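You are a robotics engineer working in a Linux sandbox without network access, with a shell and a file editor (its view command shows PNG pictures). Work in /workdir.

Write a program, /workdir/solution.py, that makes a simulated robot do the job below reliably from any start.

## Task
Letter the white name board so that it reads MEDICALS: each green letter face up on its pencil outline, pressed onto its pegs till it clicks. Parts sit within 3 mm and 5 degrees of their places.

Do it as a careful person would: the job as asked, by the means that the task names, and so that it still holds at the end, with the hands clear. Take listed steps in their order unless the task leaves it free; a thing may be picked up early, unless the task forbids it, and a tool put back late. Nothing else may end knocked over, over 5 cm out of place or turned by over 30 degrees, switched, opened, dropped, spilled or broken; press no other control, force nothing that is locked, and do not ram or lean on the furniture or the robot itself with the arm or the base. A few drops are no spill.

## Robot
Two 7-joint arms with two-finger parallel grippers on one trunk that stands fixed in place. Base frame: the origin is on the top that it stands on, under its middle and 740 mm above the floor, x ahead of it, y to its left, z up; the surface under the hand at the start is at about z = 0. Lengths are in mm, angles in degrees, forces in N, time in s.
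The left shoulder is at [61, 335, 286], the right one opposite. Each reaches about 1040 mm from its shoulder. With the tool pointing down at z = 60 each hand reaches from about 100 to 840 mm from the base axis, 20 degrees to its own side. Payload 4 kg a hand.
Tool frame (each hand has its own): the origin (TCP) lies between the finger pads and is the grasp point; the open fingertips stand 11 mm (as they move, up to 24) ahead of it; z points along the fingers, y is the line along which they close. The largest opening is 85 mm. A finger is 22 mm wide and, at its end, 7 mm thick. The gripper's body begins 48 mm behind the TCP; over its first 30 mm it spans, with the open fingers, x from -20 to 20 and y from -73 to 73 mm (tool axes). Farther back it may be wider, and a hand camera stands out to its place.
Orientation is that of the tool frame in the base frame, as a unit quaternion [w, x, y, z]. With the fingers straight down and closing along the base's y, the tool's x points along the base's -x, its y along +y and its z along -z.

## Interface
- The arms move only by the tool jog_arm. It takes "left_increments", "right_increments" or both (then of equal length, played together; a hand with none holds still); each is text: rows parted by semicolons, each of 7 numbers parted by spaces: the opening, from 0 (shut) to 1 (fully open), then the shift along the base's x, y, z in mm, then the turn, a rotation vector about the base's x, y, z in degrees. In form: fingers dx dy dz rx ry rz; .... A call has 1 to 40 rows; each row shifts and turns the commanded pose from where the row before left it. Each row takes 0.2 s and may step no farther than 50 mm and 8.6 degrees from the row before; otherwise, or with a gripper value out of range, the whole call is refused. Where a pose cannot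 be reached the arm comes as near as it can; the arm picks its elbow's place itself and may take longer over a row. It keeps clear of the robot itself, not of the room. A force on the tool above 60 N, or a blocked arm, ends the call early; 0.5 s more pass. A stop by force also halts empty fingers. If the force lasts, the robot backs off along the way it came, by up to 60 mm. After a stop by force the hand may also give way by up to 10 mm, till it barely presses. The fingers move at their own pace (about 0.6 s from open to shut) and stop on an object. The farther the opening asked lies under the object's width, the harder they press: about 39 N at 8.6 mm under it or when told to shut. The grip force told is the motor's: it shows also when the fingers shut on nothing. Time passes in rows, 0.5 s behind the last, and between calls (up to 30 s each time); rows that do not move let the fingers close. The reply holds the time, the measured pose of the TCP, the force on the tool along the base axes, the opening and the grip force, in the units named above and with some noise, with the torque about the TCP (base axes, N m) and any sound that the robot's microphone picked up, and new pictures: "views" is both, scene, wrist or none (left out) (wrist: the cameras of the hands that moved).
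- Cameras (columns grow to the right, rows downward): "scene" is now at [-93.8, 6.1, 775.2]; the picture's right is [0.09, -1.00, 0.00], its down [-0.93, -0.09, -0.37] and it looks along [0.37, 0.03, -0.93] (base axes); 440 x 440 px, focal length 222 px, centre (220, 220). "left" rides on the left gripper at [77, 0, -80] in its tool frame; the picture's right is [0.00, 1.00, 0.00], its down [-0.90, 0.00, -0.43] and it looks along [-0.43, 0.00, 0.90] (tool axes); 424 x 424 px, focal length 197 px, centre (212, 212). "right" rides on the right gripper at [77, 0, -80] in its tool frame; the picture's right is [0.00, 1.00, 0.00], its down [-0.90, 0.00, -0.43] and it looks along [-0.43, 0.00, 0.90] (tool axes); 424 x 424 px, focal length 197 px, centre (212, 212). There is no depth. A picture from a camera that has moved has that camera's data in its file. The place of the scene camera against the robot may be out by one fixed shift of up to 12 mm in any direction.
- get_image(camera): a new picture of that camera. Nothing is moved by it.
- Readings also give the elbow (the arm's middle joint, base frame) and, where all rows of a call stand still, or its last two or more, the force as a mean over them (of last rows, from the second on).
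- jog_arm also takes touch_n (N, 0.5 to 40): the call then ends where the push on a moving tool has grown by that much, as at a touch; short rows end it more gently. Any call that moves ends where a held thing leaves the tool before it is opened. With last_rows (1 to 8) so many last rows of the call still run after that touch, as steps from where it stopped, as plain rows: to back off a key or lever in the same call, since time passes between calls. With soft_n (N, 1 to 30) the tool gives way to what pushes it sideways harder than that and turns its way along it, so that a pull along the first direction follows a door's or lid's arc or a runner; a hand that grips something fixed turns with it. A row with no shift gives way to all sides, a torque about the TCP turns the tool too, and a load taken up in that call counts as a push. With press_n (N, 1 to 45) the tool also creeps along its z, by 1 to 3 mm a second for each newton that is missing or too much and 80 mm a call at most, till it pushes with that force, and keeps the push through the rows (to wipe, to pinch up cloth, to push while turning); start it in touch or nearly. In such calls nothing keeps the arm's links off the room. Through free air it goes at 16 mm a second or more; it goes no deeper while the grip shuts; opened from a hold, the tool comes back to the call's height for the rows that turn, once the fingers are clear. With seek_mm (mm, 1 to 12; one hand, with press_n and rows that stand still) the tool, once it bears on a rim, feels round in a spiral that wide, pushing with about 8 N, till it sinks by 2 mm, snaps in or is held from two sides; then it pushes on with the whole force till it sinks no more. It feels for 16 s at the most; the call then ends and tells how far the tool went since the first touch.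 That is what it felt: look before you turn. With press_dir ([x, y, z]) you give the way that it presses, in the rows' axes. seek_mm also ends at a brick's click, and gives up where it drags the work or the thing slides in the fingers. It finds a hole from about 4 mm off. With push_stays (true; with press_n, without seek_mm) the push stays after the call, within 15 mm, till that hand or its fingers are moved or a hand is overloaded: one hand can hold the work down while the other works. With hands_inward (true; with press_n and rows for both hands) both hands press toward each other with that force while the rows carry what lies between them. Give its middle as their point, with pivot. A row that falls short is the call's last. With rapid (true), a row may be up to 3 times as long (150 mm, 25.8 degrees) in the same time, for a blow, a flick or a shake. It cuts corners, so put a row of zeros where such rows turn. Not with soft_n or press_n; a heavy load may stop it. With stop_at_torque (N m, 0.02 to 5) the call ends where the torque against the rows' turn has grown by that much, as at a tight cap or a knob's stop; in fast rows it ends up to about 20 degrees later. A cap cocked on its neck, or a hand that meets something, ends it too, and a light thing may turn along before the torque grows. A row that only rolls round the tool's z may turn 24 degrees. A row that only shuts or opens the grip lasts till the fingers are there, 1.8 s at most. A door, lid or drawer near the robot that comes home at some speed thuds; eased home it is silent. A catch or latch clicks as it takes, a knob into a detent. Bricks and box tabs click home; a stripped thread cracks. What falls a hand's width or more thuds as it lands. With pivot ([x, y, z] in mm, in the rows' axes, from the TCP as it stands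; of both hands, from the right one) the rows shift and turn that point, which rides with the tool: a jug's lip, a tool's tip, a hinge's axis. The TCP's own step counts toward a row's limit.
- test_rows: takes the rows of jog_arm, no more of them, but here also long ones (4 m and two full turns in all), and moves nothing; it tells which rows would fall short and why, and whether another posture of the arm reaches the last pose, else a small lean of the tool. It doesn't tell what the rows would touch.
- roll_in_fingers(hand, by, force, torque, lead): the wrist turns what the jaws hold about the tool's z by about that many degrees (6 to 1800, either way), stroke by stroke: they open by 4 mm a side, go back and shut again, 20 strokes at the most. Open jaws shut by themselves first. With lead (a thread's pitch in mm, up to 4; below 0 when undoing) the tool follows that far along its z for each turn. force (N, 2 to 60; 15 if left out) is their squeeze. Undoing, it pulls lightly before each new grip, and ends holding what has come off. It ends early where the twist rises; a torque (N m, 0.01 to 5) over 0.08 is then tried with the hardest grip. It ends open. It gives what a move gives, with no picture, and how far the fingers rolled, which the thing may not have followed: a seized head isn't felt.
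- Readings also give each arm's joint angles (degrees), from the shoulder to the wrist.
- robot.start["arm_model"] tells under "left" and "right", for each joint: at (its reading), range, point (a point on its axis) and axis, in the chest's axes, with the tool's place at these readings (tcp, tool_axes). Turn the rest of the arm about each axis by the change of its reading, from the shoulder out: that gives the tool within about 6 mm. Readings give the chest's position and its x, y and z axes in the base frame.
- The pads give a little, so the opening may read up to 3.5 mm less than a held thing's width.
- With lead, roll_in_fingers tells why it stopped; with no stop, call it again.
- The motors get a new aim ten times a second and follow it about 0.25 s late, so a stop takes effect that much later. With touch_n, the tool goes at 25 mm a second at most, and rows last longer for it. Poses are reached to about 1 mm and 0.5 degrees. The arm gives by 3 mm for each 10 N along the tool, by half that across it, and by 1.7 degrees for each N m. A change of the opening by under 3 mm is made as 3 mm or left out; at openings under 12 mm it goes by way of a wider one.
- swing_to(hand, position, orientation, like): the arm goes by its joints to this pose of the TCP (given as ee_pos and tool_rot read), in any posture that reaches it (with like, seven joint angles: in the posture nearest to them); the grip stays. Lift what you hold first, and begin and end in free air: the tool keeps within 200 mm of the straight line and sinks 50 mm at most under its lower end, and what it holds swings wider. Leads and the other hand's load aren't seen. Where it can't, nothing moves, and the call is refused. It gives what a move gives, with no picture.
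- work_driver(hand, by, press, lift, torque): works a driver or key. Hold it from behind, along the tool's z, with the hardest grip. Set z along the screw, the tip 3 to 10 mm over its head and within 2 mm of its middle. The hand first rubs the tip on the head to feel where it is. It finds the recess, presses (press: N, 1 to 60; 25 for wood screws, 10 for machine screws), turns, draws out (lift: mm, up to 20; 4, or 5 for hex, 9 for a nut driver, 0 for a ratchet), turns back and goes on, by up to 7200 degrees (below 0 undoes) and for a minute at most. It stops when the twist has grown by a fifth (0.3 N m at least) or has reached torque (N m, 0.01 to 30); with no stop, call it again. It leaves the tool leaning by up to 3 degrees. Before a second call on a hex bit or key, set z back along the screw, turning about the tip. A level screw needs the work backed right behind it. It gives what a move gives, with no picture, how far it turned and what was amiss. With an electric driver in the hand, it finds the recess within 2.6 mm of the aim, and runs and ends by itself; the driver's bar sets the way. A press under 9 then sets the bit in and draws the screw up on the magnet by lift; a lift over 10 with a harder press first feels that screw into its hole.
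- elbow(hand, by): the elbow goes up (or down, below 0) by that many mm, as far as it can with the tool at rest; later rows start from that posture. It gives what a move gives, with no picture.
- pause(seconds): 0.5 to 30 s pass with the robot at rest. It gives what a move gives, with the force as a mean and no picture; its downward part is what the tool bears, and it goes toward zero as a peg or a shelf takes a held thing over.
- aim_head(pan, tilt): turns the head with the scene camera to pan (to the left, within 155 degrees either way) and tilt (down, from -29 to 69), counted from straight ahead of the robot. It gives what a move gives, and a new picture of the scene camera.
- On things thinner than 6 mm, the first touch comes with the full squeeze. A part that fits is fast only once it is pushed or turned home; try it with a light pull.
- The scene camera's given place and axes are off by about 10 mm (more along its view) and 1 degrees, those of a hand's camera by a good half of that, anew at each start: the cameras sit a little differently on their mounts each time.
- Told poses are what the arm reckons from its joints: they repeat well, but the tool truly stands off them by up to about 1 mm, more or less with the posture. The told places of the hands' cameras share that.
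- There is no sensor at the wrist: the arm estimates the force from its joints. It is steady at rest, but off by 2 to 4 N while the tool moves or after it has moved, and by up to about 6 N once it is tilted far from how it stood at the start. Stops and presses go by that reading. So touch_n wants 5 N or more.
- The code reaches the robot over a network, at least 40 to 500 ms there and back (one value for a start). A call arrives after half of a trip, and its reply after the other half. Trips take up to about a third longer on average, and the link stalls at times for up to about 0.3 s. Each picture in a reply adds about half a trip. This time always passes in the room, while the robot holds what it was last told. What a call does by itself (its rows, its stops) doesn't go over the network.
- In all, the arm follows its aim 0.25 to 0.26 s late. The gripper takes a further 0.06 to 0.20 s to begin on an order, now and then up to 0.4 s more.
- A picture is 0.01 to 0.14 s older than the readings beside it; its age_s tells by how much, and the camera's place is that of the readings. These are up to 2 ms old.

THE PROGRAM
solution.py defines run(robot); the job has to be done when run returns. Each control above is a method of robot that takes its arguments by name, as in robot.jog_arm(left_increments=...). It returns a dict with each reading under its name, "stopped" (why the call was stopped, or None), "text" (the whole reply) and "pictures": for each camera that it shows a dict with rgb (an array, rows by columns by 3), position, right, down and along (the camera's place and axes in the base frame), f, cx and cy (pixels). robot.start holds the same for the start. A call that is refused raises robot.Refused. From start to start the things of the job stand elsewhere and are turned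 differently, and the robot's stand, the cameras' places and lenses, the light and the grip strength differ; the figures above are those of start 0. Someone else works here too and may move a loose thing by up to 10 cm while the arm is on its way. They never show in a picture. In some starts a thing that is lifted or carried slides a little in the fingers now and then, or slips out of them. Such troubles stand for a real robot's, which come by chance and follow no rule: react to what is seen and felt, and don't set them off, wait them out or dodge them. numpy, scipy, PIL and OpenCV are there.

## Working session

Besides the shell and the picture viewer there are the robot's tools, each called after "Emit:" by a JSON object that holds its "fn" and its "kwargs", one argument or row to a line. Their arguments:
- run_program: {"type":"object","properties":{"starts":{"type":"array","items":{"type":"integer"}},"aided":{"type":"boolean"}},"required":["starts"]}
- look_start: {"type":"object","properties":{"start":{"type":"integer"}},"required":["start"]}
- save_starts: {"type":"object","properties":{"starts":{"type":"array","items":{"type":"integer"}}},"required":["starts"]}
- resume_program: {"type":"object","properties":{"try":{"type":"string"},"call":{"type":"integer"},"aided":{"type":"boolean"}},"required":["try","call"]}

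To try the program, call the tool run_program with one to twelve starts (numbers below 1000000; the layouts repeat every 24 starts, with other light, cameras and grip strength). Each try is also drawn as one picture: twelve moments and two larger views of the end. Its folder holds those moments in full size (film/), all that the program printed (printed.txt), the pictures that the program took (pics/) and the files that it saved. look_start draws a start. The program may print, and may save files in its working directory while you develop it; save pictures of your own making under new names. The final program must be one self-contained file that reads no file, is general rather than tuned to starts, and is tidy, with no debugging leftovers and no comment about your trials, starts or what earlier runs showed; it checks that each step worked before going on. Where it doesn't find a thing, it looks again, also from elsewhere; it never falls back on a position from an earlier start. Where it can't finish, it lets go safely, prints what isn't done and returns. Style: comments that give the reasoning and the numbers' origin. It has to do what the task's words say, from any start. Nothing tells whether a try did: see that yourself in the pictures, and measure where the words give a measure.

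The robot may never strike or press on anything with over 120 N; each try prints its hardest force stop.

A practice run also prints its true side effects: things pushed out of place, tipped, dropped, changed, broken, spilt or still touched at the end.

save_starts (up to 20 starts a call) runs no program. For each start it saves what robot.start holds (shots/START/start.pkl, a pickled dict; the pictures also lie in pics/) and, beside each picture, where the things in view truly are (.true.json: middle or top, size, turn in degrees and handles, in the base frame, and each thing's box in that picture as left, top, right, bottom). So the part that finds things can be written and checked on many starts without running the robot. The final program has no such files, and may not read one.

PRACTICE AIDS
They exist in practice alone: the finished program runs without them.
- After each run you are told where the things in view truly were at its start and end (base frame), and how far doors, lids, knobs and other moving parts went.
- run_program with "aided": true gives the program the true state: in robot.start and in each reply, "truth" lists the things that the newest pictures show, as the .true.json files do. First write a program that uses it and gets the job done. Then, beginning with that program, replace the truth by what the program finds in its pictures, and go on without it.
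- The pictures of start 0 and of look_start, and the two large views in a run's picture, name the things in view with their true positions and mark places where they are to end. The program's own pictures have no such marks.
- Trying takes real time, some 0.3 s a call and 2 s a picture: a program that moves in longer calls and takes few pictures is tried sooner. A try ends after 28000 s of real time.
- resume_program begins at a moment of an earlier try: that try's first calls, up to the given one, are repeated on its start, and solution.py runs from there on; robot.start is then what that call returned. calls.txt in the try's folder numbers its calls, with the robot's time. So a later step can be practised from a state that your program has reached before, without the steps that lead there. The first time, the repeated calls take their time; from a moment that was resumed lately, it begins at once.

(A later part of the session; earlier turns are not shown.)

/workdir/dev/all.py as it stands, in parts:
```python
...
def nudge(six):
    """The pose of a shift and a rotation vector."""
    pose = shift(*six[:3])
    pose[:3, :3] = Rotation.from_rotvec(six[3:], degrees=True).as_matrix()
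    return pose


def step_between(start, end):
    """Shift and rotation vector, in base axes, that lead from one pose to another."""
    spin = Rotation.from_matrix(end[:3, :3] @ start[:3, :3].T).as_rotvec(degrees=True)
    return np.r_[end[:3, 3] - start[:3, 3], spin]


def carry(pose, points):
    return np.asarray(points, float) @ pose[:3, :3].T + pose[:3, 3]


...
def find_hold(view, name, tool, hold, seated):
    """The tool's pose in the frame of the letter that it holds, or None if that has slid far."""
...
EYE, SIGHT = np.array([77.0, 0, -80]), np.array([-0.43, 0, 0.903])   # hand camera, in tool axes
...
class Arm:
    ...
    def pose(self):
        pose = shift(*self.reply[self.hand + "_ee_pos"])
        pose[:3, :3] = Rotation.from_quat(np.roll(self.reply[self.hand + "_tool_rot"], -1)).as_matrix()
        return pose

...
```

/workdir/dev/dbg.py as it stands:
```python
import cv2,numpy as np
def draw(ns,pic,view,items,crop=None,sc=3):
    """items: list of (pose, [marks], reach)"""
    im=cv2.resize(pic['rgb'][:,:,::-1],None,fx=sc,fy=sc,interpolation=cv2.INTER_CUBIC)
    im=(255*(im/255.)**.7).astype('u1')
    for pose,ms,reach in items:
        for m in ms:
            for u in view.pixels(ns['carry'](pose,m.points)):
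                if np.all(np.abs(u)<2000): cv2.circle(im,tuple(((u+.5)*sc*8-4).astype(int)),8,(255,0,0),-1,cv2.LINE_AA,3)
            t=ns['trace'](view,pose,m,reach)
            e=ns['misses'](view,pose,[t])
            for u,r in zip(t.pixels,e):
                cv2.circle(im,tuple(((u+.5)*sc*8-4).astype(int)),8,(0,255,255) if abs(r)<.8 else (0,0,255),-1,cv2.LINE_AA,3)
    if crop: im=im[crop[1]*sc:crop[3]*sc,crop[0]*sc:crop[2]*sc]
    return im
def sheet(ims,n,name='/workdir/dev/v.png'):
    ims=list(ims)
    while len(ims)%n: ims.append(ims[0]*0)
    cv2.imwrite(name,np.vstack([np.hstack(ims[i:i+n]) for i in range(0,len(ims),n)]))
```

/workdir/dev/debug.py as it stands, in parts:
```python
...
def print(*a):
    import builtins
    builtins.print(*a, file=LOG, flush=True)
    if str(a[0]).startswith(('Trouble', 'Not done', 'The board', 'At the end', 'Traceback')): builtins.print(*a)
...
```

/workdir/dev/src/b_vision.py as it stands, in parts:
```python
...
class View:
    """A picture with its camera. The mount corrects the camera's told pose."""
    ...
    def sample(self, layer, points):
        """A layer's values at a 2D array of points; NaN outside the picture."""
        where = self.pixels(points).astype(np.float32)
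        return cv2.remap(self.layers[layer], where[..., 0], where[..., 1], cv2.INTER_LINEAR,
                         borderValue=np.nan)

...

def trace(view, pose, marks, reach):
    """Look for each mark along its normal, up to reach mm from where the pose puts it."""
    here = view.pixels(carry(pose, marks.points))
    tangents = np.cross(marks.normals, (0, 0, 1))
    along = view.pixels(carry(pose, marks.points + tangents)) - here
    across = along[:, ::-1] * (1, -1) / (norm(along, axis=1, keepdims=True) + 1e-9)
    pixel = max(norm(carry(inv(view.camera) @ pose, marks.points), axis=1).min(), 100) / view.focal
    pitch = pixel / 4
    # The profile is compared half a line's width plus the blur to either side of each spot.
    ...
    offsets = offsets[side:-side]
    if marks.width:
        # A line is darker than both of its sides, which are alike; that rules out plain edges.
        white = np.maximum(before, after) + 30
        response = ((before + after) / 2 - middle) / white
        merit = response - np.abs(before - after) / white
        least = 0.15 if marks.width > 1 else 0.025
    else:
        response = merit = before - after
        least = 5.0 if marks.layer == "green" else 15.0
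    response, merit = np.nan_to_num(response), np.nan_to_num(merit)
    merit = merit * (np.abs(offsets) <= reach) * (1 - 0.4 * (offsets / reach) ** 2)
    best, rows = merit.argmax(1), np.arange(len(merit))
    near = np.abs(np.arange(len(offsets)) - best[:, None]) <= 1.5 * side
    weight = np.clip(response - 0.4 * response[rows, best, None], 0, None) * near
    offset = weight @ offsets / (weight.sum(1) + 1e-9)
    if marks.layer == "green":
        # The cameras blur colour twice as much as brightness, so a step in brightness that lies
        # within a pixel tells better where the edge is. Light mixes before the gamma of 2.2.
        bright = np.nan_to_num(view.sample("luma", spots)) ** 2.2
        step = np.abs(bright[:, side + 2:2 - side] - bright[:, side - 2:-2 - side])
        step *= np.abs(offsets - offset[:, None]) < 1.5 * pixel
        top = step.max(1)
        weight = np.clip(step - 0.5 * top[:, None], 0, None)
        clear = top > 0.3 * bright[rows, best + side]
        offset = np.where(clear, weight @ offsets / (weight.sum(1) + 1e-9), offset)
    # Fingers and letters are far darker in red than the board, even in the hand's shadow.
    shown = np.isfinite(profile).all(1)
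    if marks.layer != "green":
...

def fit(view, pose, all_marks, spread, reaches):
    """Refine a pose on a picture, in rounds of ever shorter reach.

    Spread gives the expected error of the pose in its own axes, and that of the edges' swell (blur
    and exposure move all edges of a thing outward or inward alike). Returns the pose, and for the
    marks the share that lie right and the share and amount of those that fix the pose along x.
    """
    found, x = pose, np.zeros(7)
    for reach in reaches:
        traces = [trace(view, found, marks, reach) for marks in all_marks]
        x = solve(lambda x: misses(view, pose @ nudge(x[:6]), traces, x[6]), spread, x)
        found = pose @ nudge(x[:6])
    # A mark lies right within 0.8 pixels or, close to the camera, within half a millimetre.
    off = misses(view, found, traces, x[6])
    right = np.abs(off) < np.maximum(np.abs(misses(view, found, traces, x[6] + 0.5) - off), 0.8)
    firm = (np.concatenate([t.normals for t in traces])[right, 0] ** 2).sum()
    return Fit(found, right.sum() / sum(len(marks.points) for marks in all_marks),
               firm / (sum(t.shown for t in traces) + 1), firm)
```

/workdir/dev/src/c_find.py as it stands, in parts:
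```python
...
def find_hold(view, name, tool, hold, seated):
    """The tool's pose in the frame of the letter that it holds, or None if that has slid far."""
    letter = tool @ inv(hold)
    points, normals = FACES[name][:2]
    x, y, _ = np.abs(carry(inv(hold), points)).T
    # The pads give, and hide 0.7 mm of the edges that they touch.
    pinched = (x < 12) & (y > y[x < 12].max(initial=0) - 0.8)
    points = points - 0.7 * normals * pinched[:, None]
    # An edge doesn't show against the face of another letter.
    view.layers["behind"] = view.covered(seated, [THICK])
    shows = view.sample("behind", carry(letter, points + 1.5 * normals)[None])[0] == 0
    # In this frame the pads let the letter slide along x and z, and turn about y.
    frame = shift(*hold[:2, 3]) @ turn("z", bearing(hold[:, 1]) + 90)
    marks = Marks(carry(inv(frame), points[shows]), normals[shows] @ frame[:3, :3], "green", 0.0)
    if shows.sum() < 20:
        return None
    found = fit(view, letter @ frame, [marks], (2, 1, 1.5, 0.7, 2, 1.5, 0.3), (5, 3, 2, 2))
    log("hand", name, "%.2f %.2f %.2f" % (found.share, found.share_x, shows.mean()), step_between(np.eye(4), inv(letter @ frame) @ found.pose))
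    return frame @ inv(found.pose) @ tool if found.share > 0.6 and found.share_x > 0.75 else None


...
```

```bash
cd /workdir && cat > dev/t24.py <<'EOF'
exec(open('dev/load.py').read())
D=pickle.load(open('dev/hands.pkl','rb'))
rng=np.random.default_rng(1)
f0=fit; rec=[]
def fit(*a):
    r=f0(*a); rec.append(r); return r
G=[];B=[];S=[]
for run,i,pic,mount,name,tool,hold,seated in D:
    v=View(pic,mount)
    h=find_hold(v,name,tool,hold,seated); r=rec[-1]
    d=step_between(tool@inv(hold),tool@inv(h)) if h is not None else np.zeros(6)
    G.append((r.share,r.share_x))
    if r.share<.8 or r.share_x<.85: print(run,i,name,'%.2f %.2f'%(r.share,r.share_x),d)
    if h is None: continue
    for k in range(4):
        big=k>=2
        p=(rng.choice([-1,1])*rng.uniform(7,16) if big else rng.normal()*2,0,rng.normal()*1.5,0,rng.normal()*(8 if big else 4),0)
        h2=find_hold(v,name,tool,h@nudge(p),seated); r=rec[-1]
        e=step_between(tool@inv(h),tool@inv(h2)) if h2 is not None else None
        if e is None: (B if big else S).append((0,0,0))
        else: (B if big else S).append((1,norm(e[:2]),norm(e[3:])))
        if e is not None and (norm(e[:2])>2.5 or norm(e[3:])>6): print('   WRONG',run,i,name,np.array(p),e,'%.2f %.2f'%(r.share,r.share_x))
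G=np.array(G);B=np.array(B);S=np.array(S)
print('share',np.percentile(G[:,0],[2,10,50]),'share_x',np.percentile(G[:,1],[2,10,50]))
print('small: accepted',S[:,0].mean(),'err',np.percentile(S[S[:,0]>0,1:],[50,90,99],axis=0).T)
print('big: accepted',B[:,0].mean(),'err',np.percentile(B[B[:,0]>0,1:],[50,90,99],axis=0).T)
EOF
python3 dev/t24.py
python3 - <<'EOF'
p='/workdir/dev/src/b_vision.py'; s=open(p).read()
old=s[s.index('''    else:
        response = merit = before - after'''):s.index('''    response, merit = np.nan_to_num''')]
new='''    else:
        response = merit = before - after
        least = 5.0 if marks.layer == "green" else 15.0
    if marks.layer == "green":
        # Glare or shade can take the green out of a face; then a tenth of its brightness will do.
        # Three profiles side by side even out the grain.
        luma = sum(view.sample("luma", spots + aside * tangents[:, None] @ pose[:3, :3].T)
                   for aside in (-0.6, 0, 0.6)) / 3
        before, after = luma[:, :-2 * side], luma[:, 2 * side:]
        pale = ~(merit[:, np.abs(offsets) <= reach] > least).any(1, keepdims=True)
        response = merit = np.where(
            pale, 10 * least * np.abs(before - after) / (np.maximum(before, after) + 30), merit)
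'''
s=s.replace(old,new).replace('''np.nan_to_num(view.sample("luma", spots)) ** 2.2''','''np.nan_to_num(luma) ** 2.2''')
open(p,'w').write(s)
EOF
python3 dev/t24.py
```

```text
   WRONG 012_start25 177 I [-11.44   0.     1.24   0.    -4.6    0.  ] [-0.14  0.44 -2.8  12.82 -0.04 -0.54] 0.78 0.92
012_start26 153 L 0.78 0.52 [0. 0. 0. 0. 0. 0.]
   WRONG 012_start26 227 I [-0.76  0.    0.84  0.   -8.54  0.  ] [ 1.33  0.07  2.21  0.1  -8.38  0.08] 0.99 0.99
   WRONG 012_start28 99 I [ 8.28  0.   -0.87  0.   -9.21  0.  ] [-0.17 -2.37 -4.8   8.54 -0.51  0.16] 0.95 0.94
012_start32 114 D 0.25 0.09 [0. 0. 0. 0. 0. 0.]
012_start32 117 D 0.16 0.01 [0. 0. 0. 0. 0. 0.]
012_start32 208 L 0.80 0.98 [ 0.4   0.57 -0.33  0.14 -0.02 -0.14]
   WRONG 012_start33 133 I [11.88  0.    0.09  0.   -9.56  0.  ] [ 1.74 -0.04  2.05  0.02 -9.13 -0.03] 1.00 0.99
012_start33 147 I 0.65 0.69 [0. 0. 0. 0. 0. 0.]
012_start33 185 I 0.59 0.63 [0. 0. 0. 0. 0. 0.]
share [0.59 0.87 0.94] share_x [0.53 0.9  0.96]
small: accepted 1.0 err [[0.11 0.66 1.37]
 [0.18 1.23 3.57]]
big: accepted 0.3235294117647059 err [[ 0.15  0.54  1.96]
 [ 0.25  0.75 10.43]]
   WRONG 012_start25 112 L [-14.81   0.    -0.19   0.     5.35   0.  ] [ -2.59 -12.56   4.72   6.29  -1.1   -0.41] 0.73 0.79
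   WRONG 012_start25 115 L [-9.32  0.   -0.29  0.    6.82  0.  ] [-0.8  -7.75 -1.58  7.54 -0.35  0.23] 0.76 0.84
   WRONG 012_start25 115 L [-8.16  0.    0.02  0.   -5.72  0.  ] [ -1.72 -10.23   0.96   6.97  -0.36   0.17] 0.74 0.79
   WRONG 012_start25 177 I [-11.44   0.     1.24   0.    -4.6    0.  ] [-0.   -1.26 -1.06 11.04 -0.04 -0.7 ] 0.81 0.92
   WRONG 012_start25 190 I [-12.67   0.    -2.33   0.     1.35   0.  ] [ -2.27 -15.4    1.18 -10.43   1.25  -0.04] 0.81 0.87
012_start26 153 L 0.93 0.85 [ 0.53 -0.12  0.53  0.05  0.8   0.47]
   WRONG 012_start26 156 L [-11.11   0.     0.39   0.     4.99   0.  ] [ 2.04 -6.38 -3.86  4.93  3.43  1.59] 0.75 0.87
   WRONG 012_start26 156 L [-9.38  0.    0.43  0.    4.72  0.  ] [ 1.88 -7.22 -2.96  4.96  3.27  1.51] 0.72 0.85
   WRONG 012_start26 227 I [11.36  0.   -1.94  0.   -6.65  0.  ] [ 0.98  0.08  1.77  0.13 -6.44  0.07] 0.97 0.99
012_start27 85 D 0.70 0.87 [-1.88 -0.73 -1.   -5.84 -0.21  0.42]
   WRONG 012_start27 85 D [ 1.56  0.   -0.46  0.   -2.72  0.  ] [ 0.15  0.11 -5.42  9.24  0.23  0.74] 0.95 0.98
   WRONG 012_start27 85 D [-1.69  0.    0.71  0.   -1.29  0.  ] [ 0.13  0.08 -5.42  9.15  0.39  0.5 ] 0.94 0.98
   WRONG 012_start27 85 D [-7.88  0.   -0.32  0.   -2.63  0.  ] [ -0.78   5.12   1.05 -15.39  -1.52   0.09] 0.69 0.81
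   WRONG 012_start28 85 I [ 8.28  0.   -0.87  0.   -9.21  0.  ] [ 2.23 -1.17  0.08 -3.   -8.42  0.05] 1.00 0.99
   WRONG 012_start28 85 I [ 8.74  0.    0.4   0.   -8.86  0.  ] [ 2.16 -1.14  0.05 -2.89 -8.13  0.04] 1.00 0.99
   WRONG 012_start28 99 I [-9.13  0.    1.78  0.    1.04  0.  ] [-0.02 14.32  3.07 -0.55  0.03  0.17] 0.71 0.75
   WRONG 012_start28 101 I [-9.39  0.    0.28  0.   -4.48  0.  ] [ 1.83 19.36  5.8  11.19 -0.47 -0.14] 0.76 0.84
   WRONG 012_start28 150 D [ 10.92   0.    -0.15   0.   -20.87   0.  ] [  0.43   3.02   2.1  -20.35   0.7    0.11] 0.68 0.77
   WRONG 012_start32 79 I [4.21 0.   0.29 0.   0.2  0.  ] [ 3.83  0.37 -7.81  0.03 -0.47 -0.04] 0.97 0.99
   WRONG 012_start32 95 I [-11.65   0.     0.09   0.    -3.44   0.  ] [ 14.82   9.4    3.3    6.68 -12.05   0.64] 0.75 0.80
012_start32 114 D 0.51 0.47 [0. 0. 0. 0. 0. 0.]
012_start32 117 D 0.42 0.43 [0. 0. 0. 0. 0. 0.]
   WRONG 012_start32 221 L [-14.46   0.     2.99   0.    -2.02   0.  ] [ 6.64  4.91  1.04 -4.59  7.42 -0.31] 0.68 0.77
   WRONG 012_start32 223 L [-12.02   0.     1.42   0.    -6.99   0.  ] [10.51  7.19 -2.43  5.24 -6.1  -1.19] 0.72 0.85
   WRONG 012_start33 150 I [-13.75   0.     0.2    0.    -2.84   0.  ] [14.86  0.29  1.94 -0.02 -3.61  0.09] 0.76 0.86
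   WRONG 012_start33 166 L [-10.84   0.    -0.45   0.    13.92   0.  ] [  4.39 -15.1    5.27  -8.74  -0.65   1.18] 0.72 0.79
share [0.72 0.9  0.96] share_x [0.85 0.93 0.97]
small: accepted 0.9761904761904762 err [[0.11 0.98 1.51]
 [0.16 2.05 5.31]]
big: accepted 0.22857142857142856 err [[ 0.25 14.49 18.55]
 [ 0.38 10.67 18.06]]
```

```bash
cd /workdir && python3 - <<'EOF'
p='/workdir/dev/src/b_vision.py'; s=open(p).read()
a=s.index('''    if marks.layer == "green":
        # Glare or shade'''); b=s.index('''    response, merit = np.nan_to_num''')
s=s[:a]+'''    if faint:
        # Glare or shade can take the green out of a face; then a tenth of its brightness will do.
        # Three profiles side by side even out the grain.
        luma = sum(view.sample("luma", spots + aside * tangents[:, None] @ pose[:3, :3].T)
                   for aside in (-0.6, 0, 0.6)) / 3
        before, after = luma[:, :-2 * side], luma[:, 2 * side:]
        pale = ~(merit[:, np.abs(offsets) <= reach] > least).any(1, keepdims=True)
        response = merit = np.where(
            pale, 10 * least * np.abs(before - after) / (np.maximum(before, after) + 30), merit)
'''+s[b:]
s=s.replace('''np.nan_to_num(luma) ** 2.2''','''np.nan_to_num(view.sample("luma", spots)) ** 2.2''')
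s=s.replace('def trace(view, pose, marks, reach):','def trace(view, pose, marks, reach, faint=False):')
s=s.replace('def fit(view, pose, all_marks, spread, reaches):','def fit(view, pose, all_marks, spread, reaches, faint=False):')
s=s.replace('traces = [trace(view, found, marks, reach) for marks in all_marks]','traces = [trace(view, found, marks, reach, faint and reach <= 2) for marks in all_marks]')
open(p,'w').write(s)
p='/workdir/dev/src/c_find.py'; s=open(p).read()
s=s.replace('''(2, 1, 1.5, 0.7, 2, 1.5, 0.3), (5, 3, 2, 2))''','''(2, 1, 1.5, 0.7, 2, 1.5, 0.3), (5, 3, 3, 2, 2), True)''')
s=s.replace('found.share > 0.6 and found.share_x > 0.75','found.share > 0.78 and found.share_x > 0.8')
open(p,'w').write(s)
EOF
python3 dev/t24.py
```

```text
   WRONG 012_start25 115 L [-9.32  0.   -0.29  0.    6.82  0.  ] [-0.79 -7.69 -1.63  7.6  -0.14  0.32] 0.79 0.84
   WRONG 012_start25 190 I [-12.67   0.    -2.33   0.     1.35   0.  ] [ -5.22 -13.26  -0.62  -8.69   1.1    0.08] 0.79 0.84
012_start26 153 L 0.92 0.85 [ 0.52 -0.13  0.51  0.01  0.85  0.57]
   WRONG 012_start26 227 I [11.36  0.   -1.94  0.   -6.65  0.  ] [ 0.97  0.09  1.76  0.13 -6.41  0.08] 0.97 0.99
   WRONG 012_start28 85 I [ 8.28  0.   -0.87  0.   -9.21  0.  ] [ 2.2  -1.15  0.15 -2.99 -8.41  0.05] 1.00 0.99
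   WRONG 012_start28 85 I [ 8.74  0.    0.4   0.   -8.86  0.  ] [ 2.13 -1.13  0.09 -2.88 -8.11  0.05] 1.00 0.99
   WRONG 012_start28 99 I [14.21  0.   -0.57  0.   -9.53  0.  ] [ 1.51 -8.47 -7.96 -3.17  0.27 -0.31] 0.85 0.87
   WRONG 012_start28 101 I [-9.39  0.    0.28  0.   -4.48  0.  ] [ 0.38 15.81  2.18  7.68 -0.37 -0.02] 0.79 0.84
   WRONG 012_start32 79 I [4.21 0.   0.29 0.   0.2  0.  ] [ 3.84  0.37 -7.86  0.03 -0.45 -0.03] 0.97 0.99
012_start32 114 D 0.18 0.11 [0. 0. 0. 0. 0. 0.]
012_start32 117 D 0.39 0.40 [0. 0. 0. 0. 0. 0.]
   WRONG 012_start33 150 I [-13.75   0.     0.2    0.    -2.84   0.  ] [13.2  -0.3   0.28 -0.04 -2.32  0.1 ] 0.81 0.88
share [0.87 0.89 0.95] share_x [0.85 0.93 0.97]
small: accepted 0.9904761904761905 err [[0.14 0.98 1.49]
 [0.19 1.87 4.94]]
big: accepted 0.319047619047619 err [[ 0.14  1.71 14.78]
 [ 0.22  2.67  8.82]]
```

```bash
cd /workdir && python3 - <<'EOF'
p='/workdir/dev/src/c_find.py'; s=open(p).read()
s=s.replace('found.share > 0.78 and found.share_x > 0.8','found.share > 0.83 and found.share_x > 0.8')
old='''    # An edge doesn't show against the face of another letter.
'''
new='''    if name == "I":
        # Its narrow face hardly shows a turn about its length; the back's near edge does.
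        near = normals @ hold[:3, 0] > 0.3
        points, normals = np.r_[points, points[near] * (1, 1, 0)], np.r_[normals, normals[near]]
'''+old
s=s.replace(old,new)
open(p,'w').write(s)
EOF
python3 dev/t24.py; cat > dev/t25.py <<'EOF'
exec(open('dev/load.py').read())
D=pickle.load(open('dev/hands.pkl','rb'))
log=lambda *a: print('    ',*a)
for run,i,pic,mount,name,tool,hold,seated in D:
    if name!='I': continue
    print(run,i,round(tool[2,3]),end=''); find_hold(View(pic,mount),name,tool,hold,seated)
EOF
python3 dev/t25.py
```

```text
012_start26 153 L 0.92 0.85 [ 0.52 -0.13  0.51  0.01  0.85  0.57]
012_start26 227 I 0.68 0.66 [0. 0. 0. 0. 0. 0.]
012_start26 243 I 0.79 0.79 [0. 0. 0. 0. 0. 0.]
012_start28 85 I 0.69 0.66 [0. 0. 0. 0. 0. 0.]
012_start32 79 I 0.68 0.66 [0. 0. 0. 0. 0. 0.]
   WRONG 012_start32 93 I [ 3.11  0.   -0.59  0.   15.01  0.  ] [ -4.09  -3.11   8.58 -18.53  32.45  -0.53] 0.93 0.95
   WRONG 012_start32 93 I [13.15  0.    0.85  0.    5.82  0.  ] [-17.36 -11.2  -12.62   5.24  -8.29  -0.36] 0.90 0.88
   WRONG 012_start32 93 I [11.9   0.   -1.02  0.   11.55  0.  ] [-17.54 -11.3  -12.82   5.3   -8.35  -0.36] 0.89 0.87
012_start32 114 D 0.18 0.11 [0. 0. 0. 0. 0. 0.]
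012_start32 117 D 0.39 0.40 [0. 0. 0. 0. 0. 0.]
012_start33 133 I 0.70 0.66 [0. 0. 0. 0. 0. 0.]
012_start33 147 I 0.84 0.79 [0. 0. 0. 0. 0. 0.]
012_start33 185 I 0.81 0.80 [0. 0. 0. 0. 0. 0.]
012_start33 202 I 0.86 0.84 [-0.51 -0.15 -0.45  0.3  -0.05  0.43]
share [0.68 0.87 0.95] share_x [0.66 0.87 0.96]
small: accepted 0.9744897959183674 err [[0.1  0.79 1.47]
 [0.15 0.65 3.4 ]]
big: accepted 0.30612244897959184 err [[ 0.17  1.24 20.74]
 [ 0.27  0.86  9.85]]
012_start25 177 99     hand I 0.90 0.95 1.00 [ 0.03  0.14 -0.31  0.16 -0.4   0.12]
012_start25 190 95     hand I 0.97 0.97 1.00 [-0.92  0.31  1.22  0.1  -0.23  0.22]
012_start25 192 50     hand I 0.97 0.97 1.00 [ 0.35 -0.21  0.34  0.26 -0.31 -0.24]
012_start26 227 94     hand I 0.68 0.66 1.00 [ 1.06  0.26  1.27  0.26 -0.81 -0.14]
012_start26 241 96     hand I 0.96 0.93 0.61 [ 1.32  0.59  1.07 -0.27  0.38  0.05]
012_start26 243 50     hand I 0.79 0.79 1.00 [-2.07 -0.03 -2.01 -0.15 -0.85  0.2 ]
012_start28 85 94     hand I 0.69 0.66 1.00 [ 0.28 -0.45  0.88  0.11 -0.83 -0.39]
012_start28 99 95     hand I 0.96 0.95 1.00 [ 0.09 -0.08  1.12 -0.13  0.61  0.17]
012_start28 101 51     hand I 0.97 0.96 1.00 [-0.2   0.12  0.18 -0.09  0.6   0.22]
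012_start32 79 94     hand I 0.68 0.66 1.00 [-0.52 -0.63  0.53 -0.14 -0.89  0.  ]
012_start32 93 95     hand I 1.00 0.99 1.00 [ 1.2  -0.8   0.42  0.   -0.01  0.47]
012_start32 95 52     hand I 0.99 0.98 1.00 [-1.    0.29 -1.54 -0.22 -0.93  0.43]
012_start33 133 94     hand I 0.70 0.66 1.00 [ 0.35  0.41  0.53  0.02 -0.82 -0.32]
012_start33 147 95     hand I 0.84 0.79 0.60 [-0.17  0.61  2.21 -0.4  -2.06  0.24]
012_start33 150 95     hand I 0.98 0.97 1.00 [ 0.77  0.3   2.87 -0.44 -1.24  0.2 ]
012_start33 185 96     hand I 0.81 0.80 0.61 [-1.69  0.52  3.12  0.07  0.61 -0.18]
012_start33 200 95     hand I 0.92 0.89 0.75 [-0.48 -0.35  0.67 -0.57 -0.42  0.15]
012_start33 202 50     hand I 0.86 0.84 0.97 [-0.03  0.54 -0.45 -0.12 -0.28  0.43]
```

```bash
cd /workdir && python3 - <<'EOF'
p='/workdir/dev/src/c_find.py'; s=open(p).read()
s=s.replace('near = normals @ hold[:3, 0] > 0.3','near = normals @ carry(hold, EYE) > 40')
open(p,'w').write(s)
EOF
cat > dev/t26.py <<'EOF'
exec(open('dev/load.py').read())
D=pickle.load(open('dev/hands.pkl','rb'))
want=[(a.split(':')[0],int(a.split(':')[1])) for a in sys.argv[1:]]
f0=fit; rec=[]; ims=[]; t0=trace
def fit(view,pose,marks,*a):
    r=f0(view,pose,marks,*a); rec.append((r,marks)); return r
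log=lambda *a: print('    ',*a)
for run,i,pic,mount,name,tool,hold,seated in D:
    if (run,i) in want:
        v=View(pic,mount); find_hold(v,name,tool,hold,seated); r,m=rec[-1]
        ns=dict(globals()); ns['trace']=lambda a,b,c,d:t0(a,b,c,d,True)
        ims.append(draw(ns,pic,v,[(r.pose,m,2)],crop=(132,210,292,310),sc=5))
sheet(ims,2)
EOF
python3 dev/t26.py 012_start26:243 012_start33:147 012_start33:185 012_start33:202 012_start32:95 012_start33:150
```

```text
     hand I 0.79 0.79 1.00 [-2.07 -0.03 -2.01 -0.15 -0.85  0.2 ]
     hand I 0.99 0.98 1.00 [-1.    0.29 -1.54 -0.22 -0.93  0.43]
     hand I 0.84 0.79 0.60 [-0.17  0.61  2.21 -0.4  -2.06  0.24]
     hand I 0.98 0.97 1.00 [ 0.77  0.3   2.87 -0.44 -1.24  0.2 ]
     hand I 0.81 0.80 0.61 [-1.69  0.52  3.12  0.07  0.61 -0.18]
     hand I 0.86 0.84 0.97 [-0.03  0.54 -0.45 -0.12 -0.28  0.43]
```

View /workdir/dev/v.png

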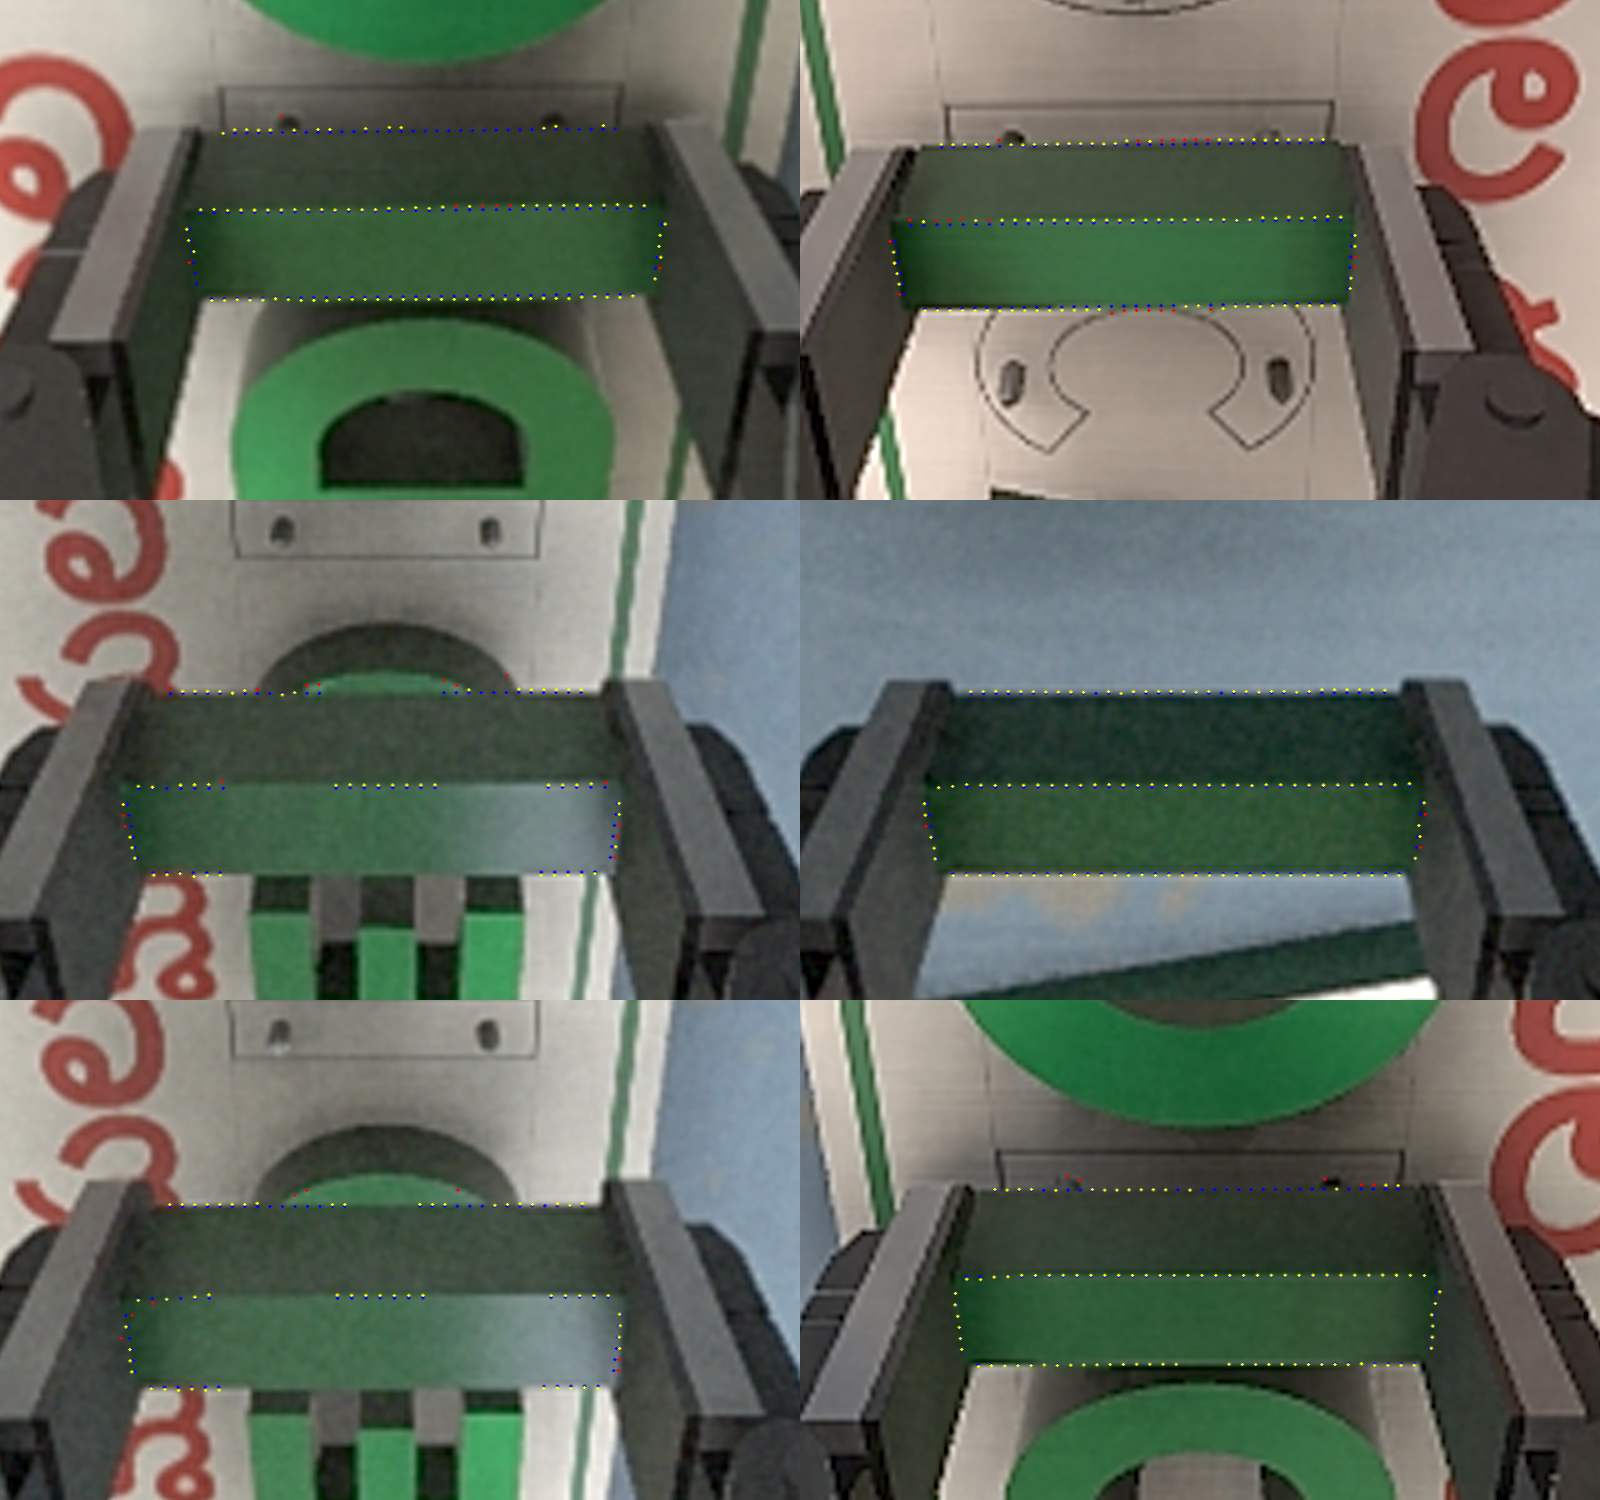

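```bash
cd /workdir && for r in runs/01[0-2]*; do F=$r/log.txt; [ -f $F ] || F=$r/printed.txt; echo $r $(grep -c "\] touch" $F) seeks $(grep -c "\] seek" $F); grep -h "\] seek\|touch I\|hand I\|grip I" $F | cut -c1-170; done
```

```text
runs/010_start0 9 seeks 4
[71 t153] seek A [-1.28 -1.15  0.19 -0.58 -0.07  0.18] 4.3 t: 153.1
[84 t172] grip I 54.0 54
[88 t181] hand I 0.96 [-2.57  0.04  4.4  -0.34  0.34  0.77]
[99 t206] grip I 54.0 54
[102 t210] hand I 0.86 [-1.26  0.2   1.57 -0.17 -0.48  0.46]
[104 t213] hand I 1.0 [-0.34 -0.33  0.58 -0.34 -0.33 -0.5 ]
[107 t217] touch I [-0.08  0.3   5.5  -0.1   0.16 -0.16] 3.4
[108 t221] seek I [-1.38 -1.5  -1.6  -0.07 -0.32 -0.  ] 2.1 t: 221.2
[158 t319] seek L [-0.32  3.51 -0.01 -0.14  0.4   0.19] 3.9 t: 318.9
[212 t420] seek E [-1.11 -3.17 -0.13 -0.36 -0.38  0.16] 2.2 t: 420.1
[260 t489] face touch I [-0.05  0.45 -0.    0.09 -0.15 -0.13] 3.2
[278 t514] grip I 54.0 54
[281 t517] hand I 0.72 [-10.08   2.45   5.55  -9.69  17.68 -12.36]
[283 t522] hand I 0.85 [  8.83  -2.94  -2.52  11.89 -16.41  13.1 ]
[285 t525] hand I 0.79 [-11.42  -0.82   1.79   3.63 -22.94   0.55]
[287 t531] hand I 0.9 [ 2.08 -2.16  0.77 -0.22  0.02  0.19]
[289 t534] hand I 0.94 [ 0.26  0.12 -0.37 -0.04  0.16 -0.11]
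[292 t539] touch I [ 0.46 -0.81 -1.61  0.11  0.27 -0.19] 1.0
runs/011_start25 3 seeks 0
runs/011_start32 5 seeks 0
[63 t138] grip I 54.0 54
[68 t150] hand I 0.95 0.99 1.00 [-0.94 -0.04 -0.14 -0.05 -0.97 -0.34]
runs/011_start33 4 seeks 0
runs/012_start25 8 seeks 0
[66 t165] grip I 54.1 54
[174 t397] grip I 12.9 12.540000000000001
[177 t401] hand I 0.79 0.92 1.00 [ 0.14  0.11 -0.28  0.13 -0.57  0.16]
[187 t428] grip I 54.1 54
[190 t435] hand I 0.94 0.93 1.00 [-0.91  0.3   1.39 -0.03  0.29  0.37]
[192 t438] hand I 0.99 0.99 1.00 [ 0.44 -0.23  0.64  0.03  0.38 -0.  ]
[194 t443] touch I [ 0.   -0.22  2.09 -0.1  -0.05 -0.14] -0.1
runs/012_start26 8 seeks 0
[207 t478] grip I 53.9 54
[223 t528] grip I 53.9 54
[227 t539] hand I 0.97 0.99 1.00 [ 1.05  0.26  1.29  0.25 -0.81 -0.15]
[238 t568] grip I 53.9 54
[241 t573] hand I 1.00 0.96 0.44 [ 1.32  0.59  0.99 -0.21  0.11 -0.05]
[243 t577] hand I 0.96 0.99 1.00 [-1.85  0.07 -0.94 -0.12  1.42  0.2 ]
[245 t582] touch I [-0.57 -0.28  1.4   0.04  0.06 -0.11] 2.3
runs/012_start27 4 seeks 1
[91 t193] seek D [ 1.06  1.4  -0.09  0.71 -0.42 -0.73] 4.7 t: 193.3
runs/012_start28 7 seeks 0
[81 t191] grip I 54.0 54
[85 t201] hand I 0.99 0.99 1.00 [ 0.29 -0.45  0.86  0.12 -0.83 -0.4 ]
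[96 t228] grip I 54.0 54
[99 t234] hand I 0.93 0.93 1.00 [-0.15 -0.14  0.57 -0.08 -0.24 -0.  ]
[101 t237] hand I 0.95 0.94 1.00 [-0.18  0.15  0.16  0.    0.43  0.12]
[103 t242] touch I [ 0.31  0.17  2.17 -0.22 -0.07 -0.11] 1.5
runs/012_start32 8 seeks 0
[75 t157] grip I 54.0 54
[79 t168] hand I 0.97 0.99 1.00 [-0.53 -0.63  0.54 -0.14 -0.89  0.  ]
[90 t194] grip I 54.0 54
[93 t198] hand I 0.97 0.96 1.00 [ 1.1  -0.74  0.39  0.37  0.24 -0.01]
[95 t202] hand I 0.99 0.97 1.00 [-0.98  0.3  -0.74  0.13  1.27 -0.08]
[97 t207] touch I [-0.2  -0.03  1.2  -0.1   0.23 -0.14] 0.9
runs/012_start33 8 seeks 0
[128 t254] grip I 54.1 54
[133 t267] hand I 1.00 0.99 1.00 [ 0.35  0.41  0.53  0.02 -0.81 -0.32]
[144 t292] grip I 54.1 54
[147 t297] hand I 0.65 0.69 0.54 [-0.19  0.65  2.76 -0.16 -0.03 -0.1 ]
[150 t303] hand I 1.00 0.99 1.00 [ 0.86  0.31  3.21 -0.24 -0.41 -0.05]
[182 t361] grip I 54.1 54
[185 t366] hand I 0.59 0.63 0.51 [-0.26  0.26  4.39  0.19  0.51  0.72]
[197 t393] grip I 54.1 54
[200 t400] hand I 0.97 0.94 0.74 [-0.4  -0.3   1.04 -0.1   0.56 -0.4 ]
[202 t403] hand I 0.99 0.98 0.96 [-0.01  0.54 -0.24  0.02  0.35  0.27]
[204 t408] touch I [-0.36  0.56  2.09 -0.25 -0.01  0.28] 0.0
```

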